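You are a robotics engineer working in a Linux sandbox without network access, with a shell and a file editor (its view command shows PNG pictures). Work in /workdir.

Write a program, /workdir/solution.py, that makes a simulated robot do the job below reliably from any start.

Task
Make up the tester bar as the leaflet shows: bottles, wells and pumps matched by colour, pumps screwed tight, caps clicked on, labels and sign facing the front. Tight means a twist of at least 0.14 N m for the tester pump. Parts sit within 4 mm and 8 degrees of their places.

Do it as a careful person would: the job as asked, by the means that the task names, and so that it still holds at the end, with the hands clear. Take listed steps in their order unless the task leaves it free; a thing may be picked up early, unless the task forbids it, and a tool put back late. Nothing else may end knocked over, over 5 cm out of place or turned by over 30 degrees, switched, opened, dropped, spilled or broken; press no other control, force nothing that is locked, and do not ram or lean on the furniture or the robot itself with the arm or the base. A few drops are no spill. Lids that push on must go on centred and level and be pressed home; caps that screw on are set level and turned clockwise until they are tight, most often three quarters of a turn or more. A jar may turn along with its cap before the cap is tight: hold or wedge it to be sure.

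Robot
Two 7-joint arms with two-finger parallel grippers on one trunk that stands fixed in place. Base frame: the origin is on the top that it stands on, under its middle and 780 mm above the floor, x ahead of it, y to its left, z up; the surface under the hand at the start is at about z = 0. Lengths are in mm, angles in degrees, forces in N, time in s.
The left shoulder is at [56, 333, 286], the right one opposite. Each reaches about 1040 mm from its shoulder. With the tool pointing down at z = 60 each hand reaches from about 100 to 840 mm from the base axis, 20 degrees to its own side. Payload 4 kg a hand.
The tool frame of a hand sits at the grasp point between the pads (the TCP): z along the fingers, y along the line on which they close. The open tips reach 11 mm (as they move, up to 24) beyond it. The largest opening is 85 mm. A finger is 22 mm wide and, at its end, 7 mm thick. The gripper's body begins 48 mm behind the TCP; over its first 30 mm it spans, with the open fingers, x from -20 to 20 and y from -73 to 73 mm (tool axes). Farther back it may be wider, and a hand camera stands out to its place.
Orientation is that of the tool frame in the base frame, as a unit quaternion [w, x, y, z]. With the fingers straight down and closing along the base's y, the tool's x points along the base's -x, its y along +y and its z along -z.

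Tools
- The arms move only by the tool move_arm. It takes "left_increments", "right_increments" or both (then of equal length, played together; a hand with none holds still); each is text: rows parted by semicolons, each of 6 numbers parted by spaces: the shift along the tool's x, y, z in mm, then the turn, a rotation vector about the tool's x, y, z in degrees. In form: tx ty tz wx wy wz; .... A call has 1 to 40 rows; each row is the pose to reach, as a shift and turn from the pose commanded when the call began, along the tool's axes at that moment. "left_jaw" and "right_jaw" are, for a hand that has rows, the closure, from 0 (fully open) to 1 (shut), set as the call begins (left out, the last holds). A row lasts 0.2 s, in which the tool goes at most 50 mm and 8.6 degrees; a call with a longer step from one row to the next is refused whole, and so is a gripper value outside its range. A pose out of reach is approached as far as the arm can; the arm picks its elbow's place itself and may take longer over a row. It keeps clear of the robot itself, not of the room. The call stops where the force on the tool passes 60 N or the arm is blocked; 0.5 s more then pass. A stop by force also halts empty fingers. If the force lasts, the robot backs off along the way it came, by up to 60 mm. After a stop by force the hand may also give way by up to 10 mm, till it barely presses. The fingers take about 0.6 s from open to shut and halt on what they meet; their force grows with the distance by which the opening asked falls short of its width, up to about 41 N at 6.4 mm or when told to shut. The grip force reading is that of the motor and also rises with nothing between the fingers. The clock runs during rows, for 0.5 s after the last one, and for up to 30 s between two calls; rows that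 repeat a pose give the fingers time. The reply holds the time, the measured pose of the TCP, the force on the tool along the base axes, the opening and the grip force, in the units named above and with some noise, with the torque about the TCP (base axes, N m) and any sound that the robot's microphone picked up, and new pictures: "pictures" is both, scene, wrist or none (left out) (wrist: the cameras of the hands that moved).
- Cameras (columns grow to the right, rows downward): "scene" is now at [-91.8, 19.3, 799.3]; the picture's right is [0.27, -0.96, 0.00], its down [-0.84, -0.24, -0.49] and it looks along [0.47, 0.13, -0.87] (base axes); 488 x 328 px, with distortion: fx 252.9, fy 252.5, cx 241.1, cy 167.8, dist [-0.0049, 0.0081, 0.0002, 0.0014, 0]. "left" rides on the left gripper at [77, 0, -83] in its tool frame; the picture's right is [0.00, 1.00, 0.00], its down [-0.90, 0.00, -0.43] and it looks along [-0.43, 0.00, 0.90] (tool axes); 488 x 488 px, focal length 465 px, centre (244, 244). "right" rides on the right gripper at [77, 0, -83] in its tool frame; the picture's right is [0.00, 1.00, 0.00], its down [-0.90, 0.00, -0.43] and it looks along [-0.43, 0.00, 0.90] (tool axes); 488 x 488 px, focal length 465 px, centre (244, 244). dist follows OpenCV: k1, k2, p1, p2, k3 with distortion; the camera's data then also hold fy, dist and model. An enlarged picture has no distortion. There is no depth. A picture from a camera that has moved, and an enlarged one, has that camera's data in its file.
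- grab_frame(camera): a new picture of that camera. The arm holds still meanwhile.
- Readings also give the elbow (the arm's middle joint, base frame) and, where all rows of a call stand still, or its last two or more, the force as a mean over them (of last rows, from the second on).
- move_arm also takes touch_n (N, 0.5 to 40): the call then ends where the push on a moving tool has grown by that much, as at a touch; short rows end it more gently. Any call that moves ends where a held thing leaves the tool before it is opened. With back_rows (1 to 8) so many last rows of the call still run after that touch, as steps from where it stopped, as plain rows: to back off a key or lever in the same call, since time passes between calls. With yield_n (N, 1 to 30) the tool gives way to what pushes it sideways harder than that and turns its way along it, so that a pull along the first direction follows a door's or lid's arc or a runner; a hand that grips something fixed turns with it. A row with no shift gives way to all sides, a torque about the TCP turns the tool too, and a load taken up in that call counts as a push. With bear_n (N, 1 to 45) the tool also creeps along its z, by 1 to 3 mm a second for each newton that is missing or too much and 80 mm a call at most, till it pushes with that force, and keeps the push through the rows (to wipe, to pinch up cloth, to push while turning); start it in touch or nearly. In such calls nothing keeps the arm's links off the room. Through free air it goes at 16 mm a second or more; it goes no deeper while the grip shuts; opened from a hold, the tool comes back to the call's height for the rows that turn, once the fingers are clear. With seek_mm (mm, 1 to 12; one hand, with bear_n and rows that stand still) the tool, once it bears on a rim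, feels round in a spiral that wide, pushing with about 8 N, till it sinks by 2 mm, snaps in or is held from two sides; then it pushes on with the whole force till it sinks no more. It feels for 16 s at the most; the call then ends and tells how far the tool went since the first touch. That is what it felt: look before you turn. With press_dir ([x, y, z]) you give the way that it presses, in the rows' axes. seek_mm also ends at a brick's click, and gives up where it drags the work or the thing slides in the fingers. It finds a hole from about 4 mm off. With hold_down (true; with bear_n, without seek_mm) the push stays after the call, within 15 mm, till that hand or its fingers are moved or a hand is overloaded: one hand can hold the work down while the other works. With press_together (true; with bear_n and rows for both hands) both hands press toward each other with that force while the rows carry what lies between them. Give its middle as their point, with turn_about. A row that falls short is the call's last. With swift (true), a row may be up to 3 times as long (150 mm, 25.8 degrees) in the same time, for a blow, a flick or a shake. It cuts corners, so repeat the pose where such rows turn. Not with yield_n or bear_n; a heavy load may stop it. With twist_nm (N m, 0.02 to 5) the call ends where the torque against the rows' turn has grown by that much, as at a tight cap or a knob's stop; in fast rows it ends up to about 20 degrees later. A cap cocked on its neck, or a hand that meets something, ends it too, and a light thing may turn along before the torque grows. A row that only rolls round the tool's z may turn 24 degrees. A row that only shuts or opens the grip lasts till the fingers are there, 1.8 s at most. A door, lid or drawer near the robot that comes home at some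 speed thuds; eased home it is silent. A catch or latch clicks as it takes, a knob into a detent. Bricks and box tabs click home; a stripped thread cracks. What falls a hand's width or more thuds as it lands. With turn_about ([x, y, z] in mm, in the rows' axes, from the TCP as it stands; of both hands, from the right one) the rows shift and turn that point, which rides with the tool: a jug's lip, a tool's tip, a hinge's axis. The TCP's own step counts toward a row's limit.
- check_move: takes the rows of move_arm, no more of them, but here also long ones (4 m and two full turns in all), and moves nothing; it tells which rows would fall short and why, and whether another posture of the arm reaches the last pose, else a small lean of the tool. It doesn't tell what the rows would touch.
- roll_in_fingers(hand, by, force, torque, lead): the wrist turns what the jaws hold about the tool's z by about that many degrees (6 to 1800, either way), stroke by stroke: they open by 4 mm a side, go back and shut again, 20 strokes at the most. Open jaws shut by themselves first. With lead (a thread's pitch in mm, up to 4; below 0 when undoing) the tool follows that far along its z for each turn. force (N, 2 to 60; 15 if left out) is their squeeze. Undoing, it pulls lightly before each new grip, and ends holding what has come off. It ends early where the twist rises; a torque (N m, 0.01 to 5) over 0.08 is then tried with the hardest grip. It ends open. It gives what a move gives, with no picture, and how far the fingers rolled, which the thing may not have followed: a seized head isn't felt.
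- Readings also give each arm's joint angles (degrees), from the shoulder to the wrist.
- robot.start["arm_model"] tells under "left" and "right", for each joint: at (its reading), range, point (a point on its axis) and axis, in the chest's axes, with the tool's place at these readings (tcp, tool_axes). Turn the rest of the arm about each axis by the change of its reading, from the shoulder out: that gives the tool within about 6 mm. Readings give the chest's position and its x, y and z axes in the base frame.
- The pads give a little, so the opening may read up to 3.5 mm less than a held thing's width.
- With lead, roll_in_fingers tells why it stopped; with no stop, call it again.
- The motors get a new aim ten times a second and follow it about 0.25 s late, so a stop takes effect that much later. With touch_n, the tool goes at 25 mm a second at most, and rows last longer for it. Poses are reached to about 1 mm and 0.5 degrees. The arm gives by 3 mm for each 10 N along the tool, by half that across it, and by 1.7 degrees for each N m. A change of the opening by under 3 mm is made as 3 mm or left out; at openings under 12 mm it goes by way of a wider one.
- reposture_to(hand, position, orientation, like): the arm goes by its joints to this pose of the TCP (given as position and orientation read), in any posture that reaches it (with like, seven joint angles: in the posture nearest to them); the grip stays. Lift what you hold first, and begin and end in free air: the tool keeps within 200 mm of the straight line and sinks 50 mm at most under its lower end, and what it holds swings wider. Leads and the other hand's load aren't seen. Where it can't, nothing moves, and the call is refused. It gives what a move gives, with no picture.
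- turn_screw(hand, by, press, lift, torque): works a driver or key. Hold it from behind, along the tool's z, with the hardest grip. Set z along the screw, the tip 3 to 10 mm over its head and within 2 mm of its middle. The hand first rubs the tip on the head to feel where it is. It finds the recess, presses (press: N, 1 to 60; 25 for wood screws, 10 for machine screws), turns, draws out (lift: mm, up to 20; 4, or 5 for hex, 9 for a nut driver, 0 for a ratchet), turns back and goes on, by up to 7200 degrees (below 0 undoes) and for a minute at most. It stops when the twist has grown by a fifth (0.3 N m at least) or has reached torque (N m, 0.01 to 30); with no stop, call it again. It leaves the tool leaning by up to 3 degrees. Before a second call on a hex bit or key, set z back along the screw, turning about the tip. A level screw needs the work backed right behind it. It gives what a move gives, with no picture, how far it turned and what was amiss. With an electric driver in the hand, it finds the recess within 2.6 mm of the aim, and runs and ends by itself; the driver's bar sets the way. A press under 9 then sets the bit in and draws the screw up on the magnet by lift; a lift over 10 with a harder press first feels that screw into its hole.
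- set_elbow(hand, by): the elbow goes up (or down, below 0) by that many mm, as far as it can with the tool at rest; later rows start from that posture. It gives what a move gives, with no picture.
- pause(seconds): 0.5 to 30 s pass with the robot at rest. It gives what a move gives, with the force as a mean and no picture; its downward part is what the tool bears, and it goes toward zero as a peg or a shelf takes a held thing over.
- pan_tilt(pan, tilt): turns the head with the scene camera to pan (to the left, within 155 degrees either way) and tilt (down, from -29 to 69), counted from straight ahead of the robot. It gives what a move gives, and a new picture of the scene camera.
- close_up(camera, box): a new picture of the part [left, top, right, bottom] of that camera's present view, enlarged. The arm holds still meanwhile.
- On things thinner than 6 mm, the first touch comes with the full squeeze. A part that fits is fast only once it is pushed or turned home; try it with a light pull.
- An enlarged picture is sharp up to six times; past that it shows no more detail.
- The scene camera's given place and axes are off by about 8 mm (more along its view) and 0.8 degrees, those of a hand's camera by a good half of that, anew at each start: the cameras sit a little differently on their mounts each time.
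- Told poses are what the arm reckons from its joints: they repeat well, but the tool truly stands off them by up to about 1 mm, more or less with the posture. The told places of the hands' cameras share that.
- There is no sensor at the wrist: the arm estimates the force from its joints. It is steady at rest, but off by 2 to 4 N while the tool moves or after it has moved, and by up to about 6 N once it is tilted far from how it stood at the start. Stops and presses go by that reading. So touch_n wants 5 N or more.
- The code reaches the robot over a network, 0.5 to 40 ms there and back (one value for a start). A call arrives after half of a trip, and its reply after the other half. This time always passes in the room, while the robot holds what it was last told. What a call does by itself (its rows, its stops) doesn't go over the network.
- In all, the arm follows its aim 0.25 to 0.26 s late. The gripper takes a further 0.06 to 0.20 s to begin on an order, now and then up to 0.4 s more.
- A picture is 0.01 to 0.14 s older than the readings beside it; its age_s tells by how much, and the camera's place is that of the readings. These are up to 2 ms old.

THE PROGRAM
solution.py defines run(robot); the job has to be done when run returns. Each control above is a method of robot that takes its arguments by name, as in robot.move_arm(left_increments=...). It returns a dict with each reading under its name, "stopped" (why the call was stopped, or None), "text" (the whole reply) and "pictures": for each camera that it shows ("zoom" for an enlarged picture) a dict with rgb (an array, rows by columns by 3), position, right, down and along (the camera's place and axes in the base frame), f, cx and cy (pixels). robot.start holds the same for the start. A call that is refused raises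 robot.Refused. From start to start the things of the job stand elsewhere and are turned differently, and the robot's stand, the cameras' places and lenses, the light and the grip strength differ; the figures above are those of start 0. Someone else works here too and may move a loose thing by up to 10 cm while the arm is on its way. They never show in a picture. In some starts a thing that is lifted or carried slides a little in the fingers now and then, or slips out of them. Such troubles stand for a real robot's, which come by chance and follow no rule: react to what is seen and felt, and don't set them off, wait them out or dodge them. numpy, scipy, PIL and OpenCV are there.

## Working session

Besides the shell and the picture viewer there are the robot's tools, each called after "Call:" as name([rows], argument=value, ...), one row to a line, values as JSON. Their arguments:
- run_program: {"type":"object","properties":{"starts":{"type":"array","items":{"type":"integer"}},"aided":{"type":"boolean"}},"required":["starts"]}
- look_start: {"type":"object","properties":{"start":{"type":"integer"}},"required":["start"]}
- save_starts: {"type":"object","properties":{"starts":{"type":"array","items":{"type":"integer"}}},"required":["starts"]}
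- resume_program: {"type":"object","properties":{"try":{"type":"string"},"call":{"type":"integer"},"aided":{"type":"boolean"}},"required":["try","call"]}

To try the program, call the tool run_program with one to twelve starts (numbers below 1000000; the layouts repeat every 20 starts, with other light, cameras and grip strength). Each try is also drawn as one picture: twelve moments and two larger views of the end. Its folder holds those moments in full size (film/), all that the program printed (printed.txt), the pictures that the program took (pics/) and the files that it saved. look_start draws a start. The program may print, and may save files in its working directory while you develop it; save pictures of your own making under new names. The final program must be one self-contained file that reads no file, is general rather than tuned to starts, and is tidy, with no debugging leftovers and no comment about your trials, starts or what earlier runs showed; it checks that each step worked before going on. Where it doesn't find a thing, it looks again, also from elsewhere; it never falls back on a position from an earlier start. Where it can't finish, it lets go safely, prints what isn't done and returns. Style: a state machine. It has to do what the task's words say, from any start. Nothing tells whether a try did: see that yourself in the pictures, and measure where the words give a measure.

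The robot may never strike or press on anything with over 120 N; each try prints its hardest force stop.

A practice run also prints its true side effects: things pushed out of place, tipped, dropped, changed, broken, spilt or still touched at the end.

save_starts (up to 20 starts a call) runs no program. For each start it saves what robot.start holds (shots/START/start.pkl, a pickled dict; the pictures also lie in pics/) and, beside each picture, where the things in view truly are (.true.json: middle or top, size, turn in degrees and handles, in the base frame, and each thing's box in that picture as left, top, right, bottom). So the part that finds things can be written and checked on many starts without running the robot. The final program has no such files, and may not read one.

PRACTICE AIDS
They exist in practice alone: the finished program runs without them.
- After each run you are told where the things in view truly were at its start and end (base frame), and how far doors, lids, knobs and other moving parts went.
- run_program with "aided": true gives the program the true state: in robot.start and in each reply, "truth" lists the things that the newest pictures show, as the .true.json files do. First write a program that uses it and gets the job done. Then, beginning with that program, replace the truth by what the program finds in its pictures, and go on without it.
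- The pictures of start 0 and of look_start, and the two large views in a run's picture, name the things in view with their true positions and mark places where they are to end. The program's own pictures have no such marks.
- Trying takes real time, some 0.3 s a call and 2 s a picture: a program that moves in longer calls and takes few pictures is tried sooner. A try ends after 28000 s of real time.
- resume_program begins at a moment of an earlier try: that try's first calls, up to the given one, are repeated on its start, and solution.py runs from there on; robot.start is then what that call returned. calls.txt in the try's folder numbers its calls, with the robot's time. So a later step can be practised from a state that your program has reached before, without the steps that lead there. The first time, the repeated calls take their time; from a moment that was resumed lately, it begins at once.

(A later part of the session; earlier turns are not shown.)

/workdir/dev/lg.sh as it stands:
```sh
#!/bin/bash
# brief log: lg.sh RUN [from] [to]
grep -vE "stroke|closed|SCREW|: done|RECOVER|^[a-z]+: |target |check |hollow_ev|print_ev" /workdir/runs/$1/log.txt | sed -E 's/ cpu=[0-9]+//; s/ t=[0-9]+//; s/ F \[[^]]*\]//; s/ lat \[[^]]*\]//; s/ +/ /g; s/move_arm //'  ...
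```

```bash
cd /workdir && for s in 0 8 16; do echo "== $s"; dev/lg.sh 021_start$s 6 400 | grep -vE " way | poke | push |heard: snap|grip .*TRUE|REVIEW|FINISH" | sed -E 's/ well [0-9]//; s/side [-0-9\/]+ //; s/before|after//' | cut -c1-135 | head -48; done
```

```text
== 0
#93 PICK left yellow bottle at [340. 524.3 66. ] slant 0 w32.65 cost 11 lean 0/0 final
 FORCED DROP yellow bottle foot at [260.8 349.2 81.1]
TROUBLE #109 carry dropped
 #118 bar 0.72 0.79 0.6 0.01
 #134 IDENT yellow bottle [259.3 338.6 108.9] slant 0 m 0.71 TRUE [([260.0, 339.0, 108.0], 0)]
 #143 examined yellow bottle [259.5 338.4 108.3] slant 0 m [0.74, 0.67, 0.76, 0.66] TRUE [ 0.5 0.6 -0.3] tilt 0
#148 PICK left yellow bottle at [259.5 338.4 108.3] slant 0 w32.65 cost 9 lean 15/15 final
#185 PICK left orange bottle at [413. 609.4 66. ] slant 0 w32.65 cost 18 lean 37/37 final
#223 PICK left orange pump at [ 370.1 -171.2 121. ] slant 1 w30.11 cost 5 lean 1/0 final
 FORCED DROP orange pump foot at [ 354.3 -134.7 193.6]
 #237 heard: thud
TROUBLE #237 carry dropped
 #246 bar 0.73 0.79 0.5 0.04
 #260 IDENT orange pump [431.9 -5.5 15. ] slant 90 m 0.65 TRUE [([431.0, -5.0, 15.0], 90)]
 #270 examined orange pump [408. 29. 15.] slant 90 m [0.63, 0.63, 0.25, 0.62] TRUE [-0.9 0.8 0. ] tilt 90
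#270 PICK left yellow pump at [ 438.7 -240.8 121. ] slant 0 w30.11 cost 6 lean 8/8 final
 FORCED DROP yellow pump foot at [ 414.2 -197.4 213.7]
 #287 heard: thud
TROUBLE #287 carry dropped
 #297 bar 0.71 0.8 0.6 0.02
 #311 IDENT yellow pump [ 395.2 -459.8 15. ] slant 90 m 0.83 TRUE [([431.0, -5.0, 15.0], 90), ([396.0, -459.0, 15.0], 90)]
 #328 examined yellow pump [ 398.2 -417.8 15. ] slant 90 m [0.81, 0.84, 0.59, 0.7] TRUE [0.3 0.9 0. ] tilt 90
#328 PICK right yellow pump at [ 398.2 -417.8 15. ] slant 90 w30.11 cost 36 lean 37/53 final
TROUBLE #433 choose no pump can be got for its place
 #439 bar 0.48 0.77 1.5 0.02
TROUBLE #443 choose no pump can be got for its place
 #449 bar 0.58 0.77 1.2 0.02
TROUBLE #453 choose no pump can be got for its place
 #459 bar 0.47 0.76 1.6 0.02
#483 PICK right blue cap at [ 217.3 -167.4 25. ] slant 0 w26.69 cost 6 lean 8/8 final
 FORCED DROP blue cap foot at [204. 171.5 150.3]
 #501 heard: thud
TROUBLE #501 carry dropped
 #510 bar 0.55 0.74 1.2 0.02
 #524 IDENT blue cap [215.8 162.6 40.4] slant 0 m 0.71 TRUE [([216.0, 162.0, 41.0], 0)]
 #534 examined blue cap [216.1 162.4 39.9] slant 0 m [0.61, 0.76, 0.65, 0.67] TRUE [-0.1 -0.4 1.1] tilt 0
#540 PICK right blue cap at [215.5 161.9 39.9] slant 0 w26.69 cost 5 lean 0/0 final
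 FORCED DROP blue cap foot at [252.7 220.8 206.6]
 #557 heard: thud
TROUBLE #557 carry dropped
 #558 heard: thud
 #566 bar 0.48 0.77 1.4 0.02
 #579 IDENT blue cap None TRUE [([14.0, -308.0, -767.0], 90)]
 #589 IDENT blue cap None TRUE [([14.0, -308.0, -767.0], 90)]
 #598 IDENT blue cap None TRUE [([14.0, -308.0, -767.0], 90)]
 #608 IDENT blue cap None TRUE [([14.0, -308.0, -767.0], 90)]
 #623 IDENT blue cap None TRUE [([14.0, -308.0, -767.0], 90)]
 #634 IDENT blue cap None TRUE [([14.0, -308.0, -767.0], 90)]
== 8
#95 PICK left yellow bottle at [289.8 525.6 66. ] slant 0 w32.81 cost 26 lean 15/15 final
 FORCED DROP yellow bottle foot at [284.7 451.6 121.8]
TROUBLE #116 carry dropped
 #125 bar 0.77 0.78 0.4 0.05
 #138 IDENT yellow bottle None TRUE [([289.0, 439.0, 58.0], 32)]
 #148 IDENT yellow bottle None TRUE [([289.0, 439.0, 58.0], 32)]
 #159 IDENT yellow bottle None TRUE [([289.0, 439.0, 58.0], 32)]
 #170 IDENT yellow bottle None TRUE [([289.0, 439.0, 58.0], 32)]
 #170 IDENT red sign [193.6 574.1 29. ] slant 0 m 0.67 TRUE [([195.0, 575.0, 29.0], 0)]
 #179 examined red sign [197. 575.1 29.1] slant 6 m [0.6, 0.55, 0.85, 0.81] TRUE [-2. -0.1 -0.1] tilt 0
 #189 IDENT yellow bottle None TRUE [([289.0, 439.0, 58.0], 32)]
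 #202 IDENT yellow bottle None TRUE [([289.0, 439.0, 58.0], 32)]
 #212 IDENT yellow bottle None TRUE [([289.0, 439.0, 58.0], 32)]
 #221 IDENT yellow bottle [546.4 156.8 109.9] slant 34 m 0.62 TRUE [([289.0, 439.0, 58.0], 32)]
 #221 examined yellow bottle [546.4 156.7 110.3] slant 34 m [0.67, 0.58] TRUE [-257.4 282.3 -52.3] tilt 32
#236 PICK left orange bottle at [380.6 607.1 66. ] slant 0 w32.65 cost 20 lean 0/0 STAGE
 #290 IDENT yellow bottle None TRUE [([289.0, 439.0, 58.0], 32)]
 #290 IDENT blue cap None TRUE [([167.0, -168.0, 25.0], 0)]
 #299 IDENT yellow bottle [546.9 157.3 108.8] slant 34 m 0.62 TRUE [([289.0, 439.0, 58.0], 32)]
 #299 IDENT blue cap None TRUE [([167.0, -168.0, 25.0], 0)]
 #299 examined yellow bottle [546.9 157.2 109. ] slant 34 m [0.66, 0.58] TRUE [-257.9 281.8 -51. ] tilt 32
#314 PICK right orange bottle at [194.1 -8.2 66. ] slant 0 w32.65 cost 9 lean 0/0 final
 #372 IDENT yellow bottle None TRUE [([289.0, 439.0, 58.0], 32)]
 #372 IDENT blue cap None TRUE [([167.0, -168.0, 25.0], 0)]
 #382 IDENT yellow bottle None TRUE [([289.0, 439.0, 58.0], 32)]
 #382 IDENT blue cap [ 167.6 -168.8 25. ] slant 0 m 0.70 TRUE [([167.0, -168.0, 25.0], 0)]
 #393 examined blue cap [ 167.2 -168.7 25. ] slant 0 m [0.75, 0.57, 0.76, 0.74] TRUE [-0.2 0.7 0. ] tilt 0
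 #404 IDENT yellow bottle None TRUE [([289.0, 439.0, 58.0], 32)]
 #414 IDENT yellow bottle None TRUE [([289.0, 439.0, 58.0], 32)]
 #427 IDENT yellow bottle None TRUE [([289.0, 439.0, 58.0], 32)]
 #438 IDENT yellow bottle None TRUE [([289.0, 439.0, 58.0], 32)]
 #450 IDENT brown bottle None TRUE [([272.0, 605.0, 66.0], 0), ([289.0, 439.0, 58.0], 32)]
 #450 IDENT yellow bottle None TRUE [([272.0, 605.0, 66.0], 0), ([289.0, 439.0, 58.0], 32)]
 #462 IDENT brown bottle None TRUE [([272.0, 605.0, 66.0], 0), ([289.0, 439.0, 58.0], 32)]
 #462 IDENT yellow bottle None TRUE [([272.0, 605.0, 66.0], 0), ([289.0, 439.0, 58.0], 32)]
 #473 IDENT brown bottle None TRUE [([272.0, 605.0, 66.0], 0), ([289.0, 439.0, 58.0], 32)]
 #473 IDENT yellow bottle None TRUE [([272.0, 605.0, 66.0], 0), ([289.0, 439.0, 58.0], 32)]
 #486 IDENT brown bottle [271.5 604.4 66. ] slant 0 m 0.61 TRUE [([272.0, 605.0, 66.0], 0), ([289.0, 439.0, 58.0], 32)]
 #486 IDENT yellow bottle None TRUE [([289.0, 439.0, 58.0], 32)]
 #486 IDENT red sign [194.1 574. 29. ] slant 0 m 0.74 TRUE [([195.0, 575.0, 29.0], 0)]
 #494 examined brown bottle [272. 605.1 66. ] slant 0 m [0.56, 0.48, 0.64, 0.63] TRUE [-0. -0.1 0. ] tilt 0
 #503 examined red sign [197.1 575.1 29.3] slant 6 m [0.48, 0.6, 0.86, 0.81] TRUE [-2.1 -0.1 -0.3] tilt 0
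TROUBLE #503 choose no bottle can be got for its place
 #511 bar 0.75 0.76 0.3 0.05
 #520 IDENT yellow bottle None TRUE [([289.0, 439.0, 58.0], 32)]
 #529 IDENT yellow bottle None TRUE [([289.0, 439.0, 58.0], 32)]
 #538 IDENT yellow bottle None TRUE [([289.0, 439.0, 58.0], 32)]
 #548 IDENT yellow bottle None TRUE [([289.0, 439.0, 58.0], 32)]
== 16
#93 PICK left yellow bottle at [341.1 524.7 66. ] slant 0 w32.65 cost 11 lean 0/0 final
 FORCED DROP yellow bottle foot at [261.6 369.1 80.6]
TROUBLE #111 carry dropped
 #120 bar 0.72 0.78 0.3 0.05
 #134 IDENT yellow bottle [318.6 437. 23.9] slant 90 m 0.60 TRUE [([317.0, 440.0, 20.0], 90)]
 #143 examined yellow bottle [318.6 439.8 21.8] slant 93 m [0.67, 0.56, 0.66, 0.6] TRUE [-1.6 0.2 -1.8] tilt 90
#148 PICK left orange bottle at [414. 609.7 66. ] slant 0 w32.65 cost 18 lean 30/30 final
TROUBLE #187 choose no bottle can be got for its place
 #192 bar 0.77 0.79 0.3 0.04
TROUBLE #196 choose no bottle can be got for its place
 #201 bar 0.79 0.78 0.2 0.05
TROUBLE #205 choose no bottle can be got for its place
 #210 bar 0.8 0.79 0.2 0.03
#216 PICK left orange pump at [ 370.7 -171.9 121. ] slant 0 w30.11 cost 6 lean 0/0 final
 FORCED DROP orange pump foot at [205.3 123.2 142.9]
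TROUBLE #233 carry dropped
 #242 bar 0.74 0.78 0.4 0.04
 #252 IDENT orange pump [222.9 194.1 45. ] slant 99 m 0.61 TRUE [([221.0, 195.0, 49.0], 104)]
 #262 examined orange pump [226.5 235.8 37.8] slant 99 m [0.56, 0.65, 0.57, 0.53] TRUE [-1. 0.5 4.3] tilt 104
TROUBLE #262 choose no pump can be got for its place
 #268 bar 0.79 0.8 0.3 0.02
TROUBLE #272 choose no pump can be got for its place
 #277 bar 0.78 0.79 0.5 0.03
TROUBLE #281 choose no pump can be got for its place
 #286 bar 0.78 0.78 0.4 0.03
#295 PICK left red sign at [245.9 575. 29. ] slant 0 w4.28 cost 30 lean 0/0 STAGE well None
 FORCED DROP red sign foot at [261.8 369.5 163.1]
 #308 heard: thud
TROUBLE #308 carry dropped
 #317 bar 0.65 0.71 0.4 0.05
 #327 IDENT red sign [262. 369.2 31.2] slant 11 m 0.76 TRUE [([260.0, 354.0, 52.0], 90)]
 #337 examined red sign [261.9 369.4 29. ] slant 11 m [0.9, 0.55, 0.21, 0.41] TRUE [ -1.9 -15.4 23. ] tilt 90
TROUBLE #342 choose no sign can be got for its place
 #348 bar 0.7 0.71 0.2 0.03
 #362 IDENT red sign [261.3 354. 50.7] slant 88 m 0.81 TRUE [([260.0, 354.0, 52.0], 90)]
 #371 examined red sign [261.1 354.1 51.3] slant 88 m [0.86, 0.82, 0.61, 0.77] TRUE [-1.1 -0.1 0.7] tilt 90
#377 PICK left red sign at [261.1 353.8 51.3] slant 88 w42.21 cost 15 lean 2/45 STAGE well None
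#394 HAND_OVER 
#440 PICK right red sign at [244.3 -9.9 28.2] slant 0 w4.28 cost 10 lean 15/15 final well None
Not done: bottle of the yellow well, pump of the orange well, pump of the yellow well, cap of the orange well, cap of the yellow well
END calls 471 pics 71 ['bottle of the yellow well', 'pump of the orange well', 'pump of the yellow well', 'cap of the orange well', 'ca
```

```bash
cd /workdir && wc -l src/*.py && cat build.sh && ls runs | tail -20 && cat src/p1_geometry.py src/p2_arm.py
```

```text
   107 src/p1_geometry.py
   246 src/p2_arm.py
   175 src/p3_shapes.py
   326 src/p4_vision.py
   271 src/p5_world.py
   177 src/p6_plan.py
   683 src/p7_job.py
  1985 total
#!/bin/bash
# build.sh [dev | drop "SETTINGS"]
cd /workdir
if [ "$1" = dev ]; then cat src/p*.py dev/wrap.py > solution.py
elif [ "$1" = drop ]; then (cat src/p*.py dev/wrap.py; echo "SEED = 0; ONLY = None; CHANCE = 1"; echo "$2"; cat dev/drop.py) > solution.py
else cat src/p*.py > solution.py; fi
python3 -m py_compile solution.py && wc -l solution.py
014_start8
015_start0
016_start0
017_start0
018_start14
018_start2
018_start4
018_start5
018_start6
018_start8
019_start1
019_start14
019_start4
019_start8
020_start0
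020_start2
020_start8
021_start0
021_start16
021_start8
"""Makes up the tester bar: bottles into their wells, pumps screwed on, caps clicked on, sign into its slot.

Lengths are in mm and angles in degrees. A pose is a 4 x 4 matrix in the base frame. The frame of a part lies
in the middle of its foot, with z along its axis and x out of its front.
"""
import enum
import itertools
import math
from dataclasses import dataclass, field

import cv2
import numpy as np
from scipy.spatial.transform import Rotation


# ---------------------------------------------------------------- geometry

def shift(x=0.0, y=0.0, z=0.0):
    pose = np.eye(4)
    pose[:3, 3] = x, y, z
    return pose


def turn(x=0.0, y=0.0, z=0.0):
    """The turn by a rotation vector."""
    pose = np.eye(4)
    pose[:3, :3] = cv2.Rodrigues(np.radians([x, y, z]))[0]
    return pose


def inverse(pose):
    result = np.eye(4)
    result[:3, :3] = pose[:3, :3].T
    result[:3, 3] = -pose[:3, 3] @ pose[:3, :3]
    return result


def apply(pose, points):
    return np.asarray(points, float) @ pose[:3, :3].T + pose[:3, 3]


def as_step(pose):
    """The shift and the rotation vector that make up a pose."""
    return np.r_[pose[:3, 3], Rotation.from_matrix(pose[:3, :3]).as_rotvec(degrees=True)]


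def from_step(step):
    return shift(*step[:3]) @ turn(*step[3:6])


def difference(a, b):
    """The distance and the angle between two poses."""
    step = as_step(inverse(a) @ b)
    return np.linalg.norm(step[:3]), np.linalg.norm(step[3:])


def raised(pose, height):
    return shift(z=height) @ pose


def heading(vector):
    return math.degrees(math.atan2(vector[1], vector[0]))


def wrap(angle):
    return (angle + 180.0) % 360.0 - 180.0


def slant(pose):
    """The angle between a frame's z and the vertical."""
    return math.degrees(math.acos(np.clip(pose[2, 2], -1.0, 1.0)))


def downward(side, lean=0.0):
    """A tool that points down with its camera towards `side`; `lean` moves the wrist to that side too."""
    return turn(z=side) @ turn(x=180) @ turn(y=-lean)


def oval(z, half_x, half_y, power=2.0, count=48):
    angle = np.linspace(0.0, 2 * np.pi, count, endpoint=False)
    cos, sin = np.cos(angle), np.sin(angle)
    radius = (abs(cos) ** power + abs(sin) ** power) ** (-1 / power)
    return np.c_[half_x * radius * cos, half_y * radius * sin, np.full(count, float(z))]


def rectangle(z, half_x, half_y):
    return np.array([[half_x, half_y, z], [-half_x, half_y, z], [-half_x, -half_y, z], [half_x, -half_y, z]], float)


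def block(pose, low, high, half_x, half_y, corner=0.0):
    """An obstacle: a box between two heights of a frame, with rounded upright edges."""
    return inverse(pose @ shift(z=(low + high) / 2)), (half_x, half_y, (high - low) / 2), corner


class Obstacles:
    def __init__(self, blocks):
        frames, halves, corners = (np.array(column, float) for column in zip(*blocks))
        self.axes, self.origins = frames[:, :3, :3].transpose(0, 2, 1), frames[:, None, :3, 3]
        self.corners = corners[:, None]
        self.halves = halves[:, None] - self.corners[..., None] * [1, 1, 0]

    def clearance(self, pose, balls):
        """The least gap between the obstacles and balls (x, y, z, radius) that ride on a pose."""
        x, y, z = np.moveaxis(abs(apply(pose, balls[:, :3]) @ self.axes + self.origins) - self.halves, 2, 0)
        flat = np.hypot(np.maximum(x, 0), np.maximum(y, 0)) + np.minimum(np.maximum(x, y), 0) - self.corners
        gaps = np.hypot(np.maximum(flat, 0), np.maximum(z, 0)) + np.minimum(np.maximum(flat, z), 0)
        return float((gaps - balls[:, 3]).min())


# ---------------------------------------------------------------- the arms

UPPER_ARM, FOREARM, WRIST_TO_TCP = 420.8, 314.3, 309.5
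JOINT_LOW = np.array([-165, -115, -165, 16, -165, 12, -172])
JOINT_HIGH = np.array([165, 115, 165, 143, 165, 112, 172])
FULL_OPENING = 85.0
MOST_ROWS = 40
WIDE_BERTH, ROOMY = 22.0, 40.0
CAMERA_IN_TOOL = shift(77, 0, -83) @ turn(y=-25.45) @ turn(z=90)


class Trouble(Exception):
    """A step didn't work out."""


def rows_between(start, goal, pace):
    step = as_step(inverse(start) @ goal)
    count = max(1, math.ceil(np.linalg.norm(step[:3]) / pace), math.ceil(np.linalg.norm(step[3:]) / 7))
    return [start @ from_step(step * (k + 1) / count) for k in range(count)]


def berths(count, gaps):
    """The room wanted at each step of a way, whose two ends have the given gaps."""
    steps = np.arange(count)
    first, last = np.clip(gaps, 0, 8) - 1
    return np.minimum(np.minimum(first + 5 * steps, last + 5 * steps[::-1]), WIDE_BERTH)


def finger_reach(opening):
    """How far the fingertips stand beyond the TCP."""
    return 24.0 - 13.0 * (opening / FULL_OPENING) ** 2.5


def hand_balls(opening):
    """The hand as balls (x, y, z, radius) in the tool frame."""
    tip, half, share = finger_reach(opening), opening / 2, opening / FULL_OPENING
    heel = np.array([half + 23, tip - 52])
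    knuckle = np.array([52 + 15 * share, -63 - 27 * share])
    finger = [(x, half + 3, tip - 2.5, 3) for x in (-8.5, 0, 8.5)]
    finger += [(x, half + 7, tip - back, 7) for x in (-5, 5) for back in (12, 20, 28, 36)]
    finger += [(x, half + 9, tip - back, 9) for x in (-11, 11) for back in (46, 58)]
    finger += [(x, *(heel + (knuckle - heel) * t), 10) for x in (-6, 6) for t in (0, 0.25, 0.5, 0.75, 1)]
    finger += [(0, 38, -92, 20), (0, 0, -59, 12), (14, 14, -59, 12), (-14, 14, -59, 12), (0, 26, -59, 12)]
    finger += [(x, 5, z, 12) for x in (76, 91) for z in (-92, -106)]
    finger += [(x, y, -152, 19) for x, y in ((66, 0), (66, 28), (38, 30))]
    finger += [(-44, 9, z, 13) for z in (-96, -112)] + [(50, 0, -108, 16)]
    trunk = [(0, 0, z, 39) for z in (-92, -115, -138)] + [(0, 0, z, 48) for z in range(-185, -336, -30)]
    return np.vstack([finger, np.array(finger) * [1, -1, 1, 1], trunk])


def hand_blocks(pose):
    """The hand as an obstacle for the other one."""
    return [block(pose, -70, 24, 20, 70), block(pose @ shift(25), -175, -70, 80, 50), block(pose, -360, -175, 48, 48, 48)]


class Arm:
    """One arm: its readings, its kinematics with the elbow up, and its moves."""

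    def __init__(self, robot, side):
        self.robot, self.side = robot, side
        self.sign = 1 if side == 'left' else -1
        self.directions = np.array([-self.sign, 1, self.sign, 1, self.sign, 1, self.sign])
        base = robot.start['arm_model'][side]['point'][0]
        self.shoulder = np.array([base[0], base[1], 0.0]) + robot.start['chest position']
        self.mount, self.white = np.zeros(6), np.ones(3, np.float32)
        self.snapped = False
        self.read(robot.start)

    def read(self, reply):
        w, x, y, z = reply[self.side + '_orientation']
        self.pose = shift(*reply[self.side + '_position'])
        self.pose[:3, :3] = Rotation.from_quat([x, y, z, w]).as_matrix()
        self.angles = np.array(reply[self.side + '_joint angles']) * self.directions
        self.opening = reply[self.side + '_opening']
        self.force = np.array(reply[self.side + '_contact_force'])
        self.torque = np.array(reply[self.side + '_wrist_torque'])
        self.snapped |= 'snap' in reply.get('text', '')
        return reply

    @property
    def parking(self):
        return shift(*self.shoulder[:2] + [110, 380 * self.sign], 380) @ downward(40 * self.sign)

    def angles_for(self, pose):
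        """The joint angles that reach a pose with the elbow up, or None."""
        wrist = pose[:3, 3] - pose[:3, 2] * WRIST_TO_TCP - self.shoulder
        span = np.linalg.norm(wrist)
        if not UPPER_ARM - FOREARM < span < UPPER_ARM + FOREARM:
            return None
        bend = math.acos((span ** 2 - UPPER_ARM ** 2 - FOREARM ** 2) / (2 * UPPER_ARM * FOREARM))
        pitch = math.acos(wrist[2] / span) - math.atan2(FOREARM * math.sin(bend), UPPER_ARM + FOREARM * math.cos(bend))
        swing, pitch, bend = heading(wrist), math.degrees(pitch), math.degrees(bend)
        rest = inverse(turn(z=swing) @ turn(y=pitch + bend)) @ pose
        return np.array([swing, pitch, 0.0, bend, heading(rest[:2, 2]), slant(rest), heading(rest[2, :2] * [1, -1])])

    def pose_at(self, angles):
        swing, pitch, _, bend, twist, nod, roll = angles
        return (shift(*self.shoulder) @ turn(z=swing) @ turn(y=pitch) @ shift(z=UPPER_ARM) @ turn(y=bend)
                @ shift(z=FOREARM) @ turn(z=twist) @ turn(y=nod) @ shift(z=WRIST_TO_TCP) @ turn(z=roll + 180))

    def leeway(self, pose):
        """How far the joints stay inside their working range at a pose; below 0 if it is out of reach."""
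        angles = self.angles_for(pose)
        return -1.0 if angles is None else float(np.minimum(angles - JOINT_LOW, JOINT_HIGH - angles).min())

    def play(self, poses, opening=None, **options):
        """Runs through poses, one to a row, in one call."""
        origin = inverse(self.pose)
        rows = (' '.join('%.2f' % value for value in as_step(origin @ pose)) for pose in poses)
        options[self.side + '_increments'] = '; '.join(rows)
        if opening is not None:
            options[self.side + '_jaw'] = float(np.clip(1 - opening / FULL_OPENING, 0, 1))
        return self.read(self.robot.move_arm(**options))

    def move(self, goal, pace=35.0, rest=0, **options):
        """Goes straight to a pose at `pace` mm a row and stands there for `rest` rows."""
        pace = max(pace, difference(self.pose, goal)[0] / (MOST_ROWS - rest - 1))
        return self.play(rows_between(self.pose, goal, pace) + [goal] * rest, **options)

    def go(self, *poses, pace=35.0):
        """A move through free air by way of some poses, which has to arrive."""
        rows = [row for ends in itertools.pairwise((self.pose, *poses)) for row in rows_between(*ends, pace)]
        for first in range(0, len(rows), MOST_ROWS):
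            call = rows[first:first + MOST_ROWS]
            stopped = self.play(call)['stopped']
            if stopped or difference(self.pose, call[-1])[0] > 8:
                raise Trouble('the %s arm fell short of its aim (%s)' % (self.side, stopped or 'out of reach'))

    def settle(self, goal, within=0.35):
        """Takes out what is left between the tool and a pose nearby."""
        for _ in range(3):
            distance, angle = difference(self.pose, goal)
            if distance < within and angle < within:
                break
            self.move(goal, rest=1)

    def set_opening(self, opening, **options):
        return self.play([self.pose] * 4, opening, **options)

    def swing_to(self, pose):
        """Goes to a pose by the joints and ends with the elbow up. Tells whether the robot took the order."""
        x, y, z, w = Rotation.from_matrix(pose[:3, :3]).as_quat()
        try:
            reply = self.read(self.robot.reposture_to(
                hand=self.side, position=pose[:3, 3].tolist(), orientation=[float(v) for v in (w, x, y, z)],
                like=(self.angles_for(pose) * self.directions).tolist()))
        except self.robot.Refused:
            return False
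        if reply['stopped']:
            raise Trouble('the %s arm was stopped on its way (%s)' % (self.side, reply['stopped']))
        return True

    def way_through(self, poses, step):
        """The poses on the joints' way through some poses, `step` degrees apart at the most."""
        way = poses[:1]
        for first, last in itertools.pairwise(map(self.angles_for, poses)):
            count = math.ceil((abs(last - first) * [1, 1, 1, 1, 1, 1, 0.4]).max() / step)
            way += [self.pose_at(first + (last - first) * (k + 1) / count) for k in range(count)]
        return way

    def drawn_in(self, pose, height):
        """The upright tool at a handy distance from the shoulder, with the arm's swing and roll of a pose."""
        swing, *_, roll = self.angles_for(pose)
        return shift(*self.shoulder[:2]) @ turn(z=swing) @ shift(400, 0, min(height, 520)) @ downward(-roll)

    def lifted_to(self, pose, height):
        """The pose moved up to a height, or as near to it as the arm reaches."""
        lift = height - pose[2, 3]
        while lift > 0 and self.leeway(raised(pose, lift)) < min(0.0, self.leeway(pose) + 0.5):
            lift -= 10
        return raised(pose, max(lift, 0))

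    def way_out(self, pose, obstacles, balls):
        """Small steps from a pose up and away from the obstacles, until there is room around the balls."""
        way, least = [pose], min(0.0, self.leeway(pose))
        while len(way) < 25 and (gap := obstacles.clearance(way[-1], balls)) < ROOMY:
            spread = (0, -10, 10) if gap > 0 else (0,)
            steps = [shift(*step) @ way[-1] for step in itertools.product(spread, spread, (10, 0))]
            best = max((step for step in steps if self.leeway(step) >= least),
                       key=lambda step: round(obstacles.clearance(step, balls) + 0.3 * step[2, 3]), default=way[-1])
            if difference(best, way[-1])[0] < 1:
                break
            way.append(best)
        return way

    def free_way(self, start, goal, obstacles, balls):
        """The corners of the lowest way across that keeps the balls off the obstacles, direct or with the arm drawn in."""
        end_gaps = [obstacles.clearance(pose, balls) for pose in (start, goal)]
        best = (-math.inf, None)
        for rise, draw in sorted(itertools.product(range(0, 330, 25), (0, 110)), key=sum):
            height = max(start[2, 3], goal[2, 3]) + rise
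            first, last = (self.lifted_to(pose, height) for pose in (start, goal))
            if self.angles_for(first) is None or self.angles_for(last) is None:
                continue
            corners = [first] + [self.drawn_in(pose, height + 60) for pose in (first, last) if draw] + [last]
            way = rows_between(start, first, 25) + self.way_through(corners, 2.5) + rows_between(last, goal, 25)
            spare = ([obstacles.clearance(pose, balls) for pose in way] - berths(len(way), end_gaps)).min()
            if spare > best[0] + 0.5:
                best = spare, corners
            if spare >= 0:
                break
        if best[0] < 5 - WIDE_BERTH:
            raise Trouble('there is no free way for the %s arm' % self.side)
        return best[1]

    def travel(self, goal, obstacles, balls):
        """Goes out into the open, across by the joints, and in to a pose."""
        way_out, way_in = self.way_out(self.pose, obstacles, balls), self.way_out(goal, obstacles, balls)[::-1]
        corners = self.free_way(way_out[-1], way_in[0], obstacles, balls)
        if difference(self.pose, corners[0])[0] > 2:
            self.go(*way_out[2::2], way_out[-1], corners[0])
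        for before, pose in itertools.pairwise(self.way_through(corners, 50)):
            angles = self.angles_for(pose)
            near = abs(angles - self.angles_for(before)).max() < 8 and abs(angles - self.angles).max() < 45
            if near or not self.swing_to(pose):
                self.go(*self.way_through([before, pose], 12)[1:])
        self.go(*way_in[::2], goal, goal)

    def low_way(self, goal, corners, obstacles, balls):
        """Poses along a line by some corners on the counter, each as low as it safely can be, or None."""
        line = np.vstack([self.pose[:2, 3], *corners, goal[:2, 3]])
        lengths = np.r_[0, np.cumsum(np.linalg.norm(np.diff(line, axis=0), axis=1))]
        first, last = self.angles_for(self.pose), self.angles_for(goal)
        shares = np.linspace(0, 1, 2 + int(max(lengths[-1] / 20, abs(last - first).max() / 6)))
        end_gaps = [obstacles.clearance(pose, balls) for pose in (self.pose, goal)]
        way, heights = [], []
        for share, berth in zip(shares, berths(len(shares), end_gaps)):
            pose = self.pose_at(first + (last - first) * share)
            pose[:3, 3] = *(np.interp(share * lengths[-1], lengths, column) for column in line.T), 0
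            free = (height for height in range(40, 420, 10) if self.leeway(raised(pose, height)) > -1
                    and obstacles.clearance(raised(pose, height), balls) >= berth)
            way.append(pose)
            heights.append(next(free, None))
            if heights[-1] is None:
                return None
        heights[0], heights[-1] = max(heights[0], self.pose[2, 3]), max(heights[-1], goal[2, 3])
        way = [raised(pose, max(heights[max(index - 2, 0):index + 3])) for index, pose in enumerate(way)]
        return way if min(map(self.leeway, way)) > -2 and min(obstacles.clearance(pose, balls) for pose in way) > -1 else None

    def view_pose(self, point, side, distance, slope=0.0):
        """The pose whose camera sees a point from `slope` degrees off the vertical, towards `side`."""
        tool = downward(side, slope - 25.45)
        camera = tool @ CAMERA_IN_TOOL
        return shift(*(np.asarray(point) - camera[:3, 3] - camera[:3, 2] * distance)) @ tool
```

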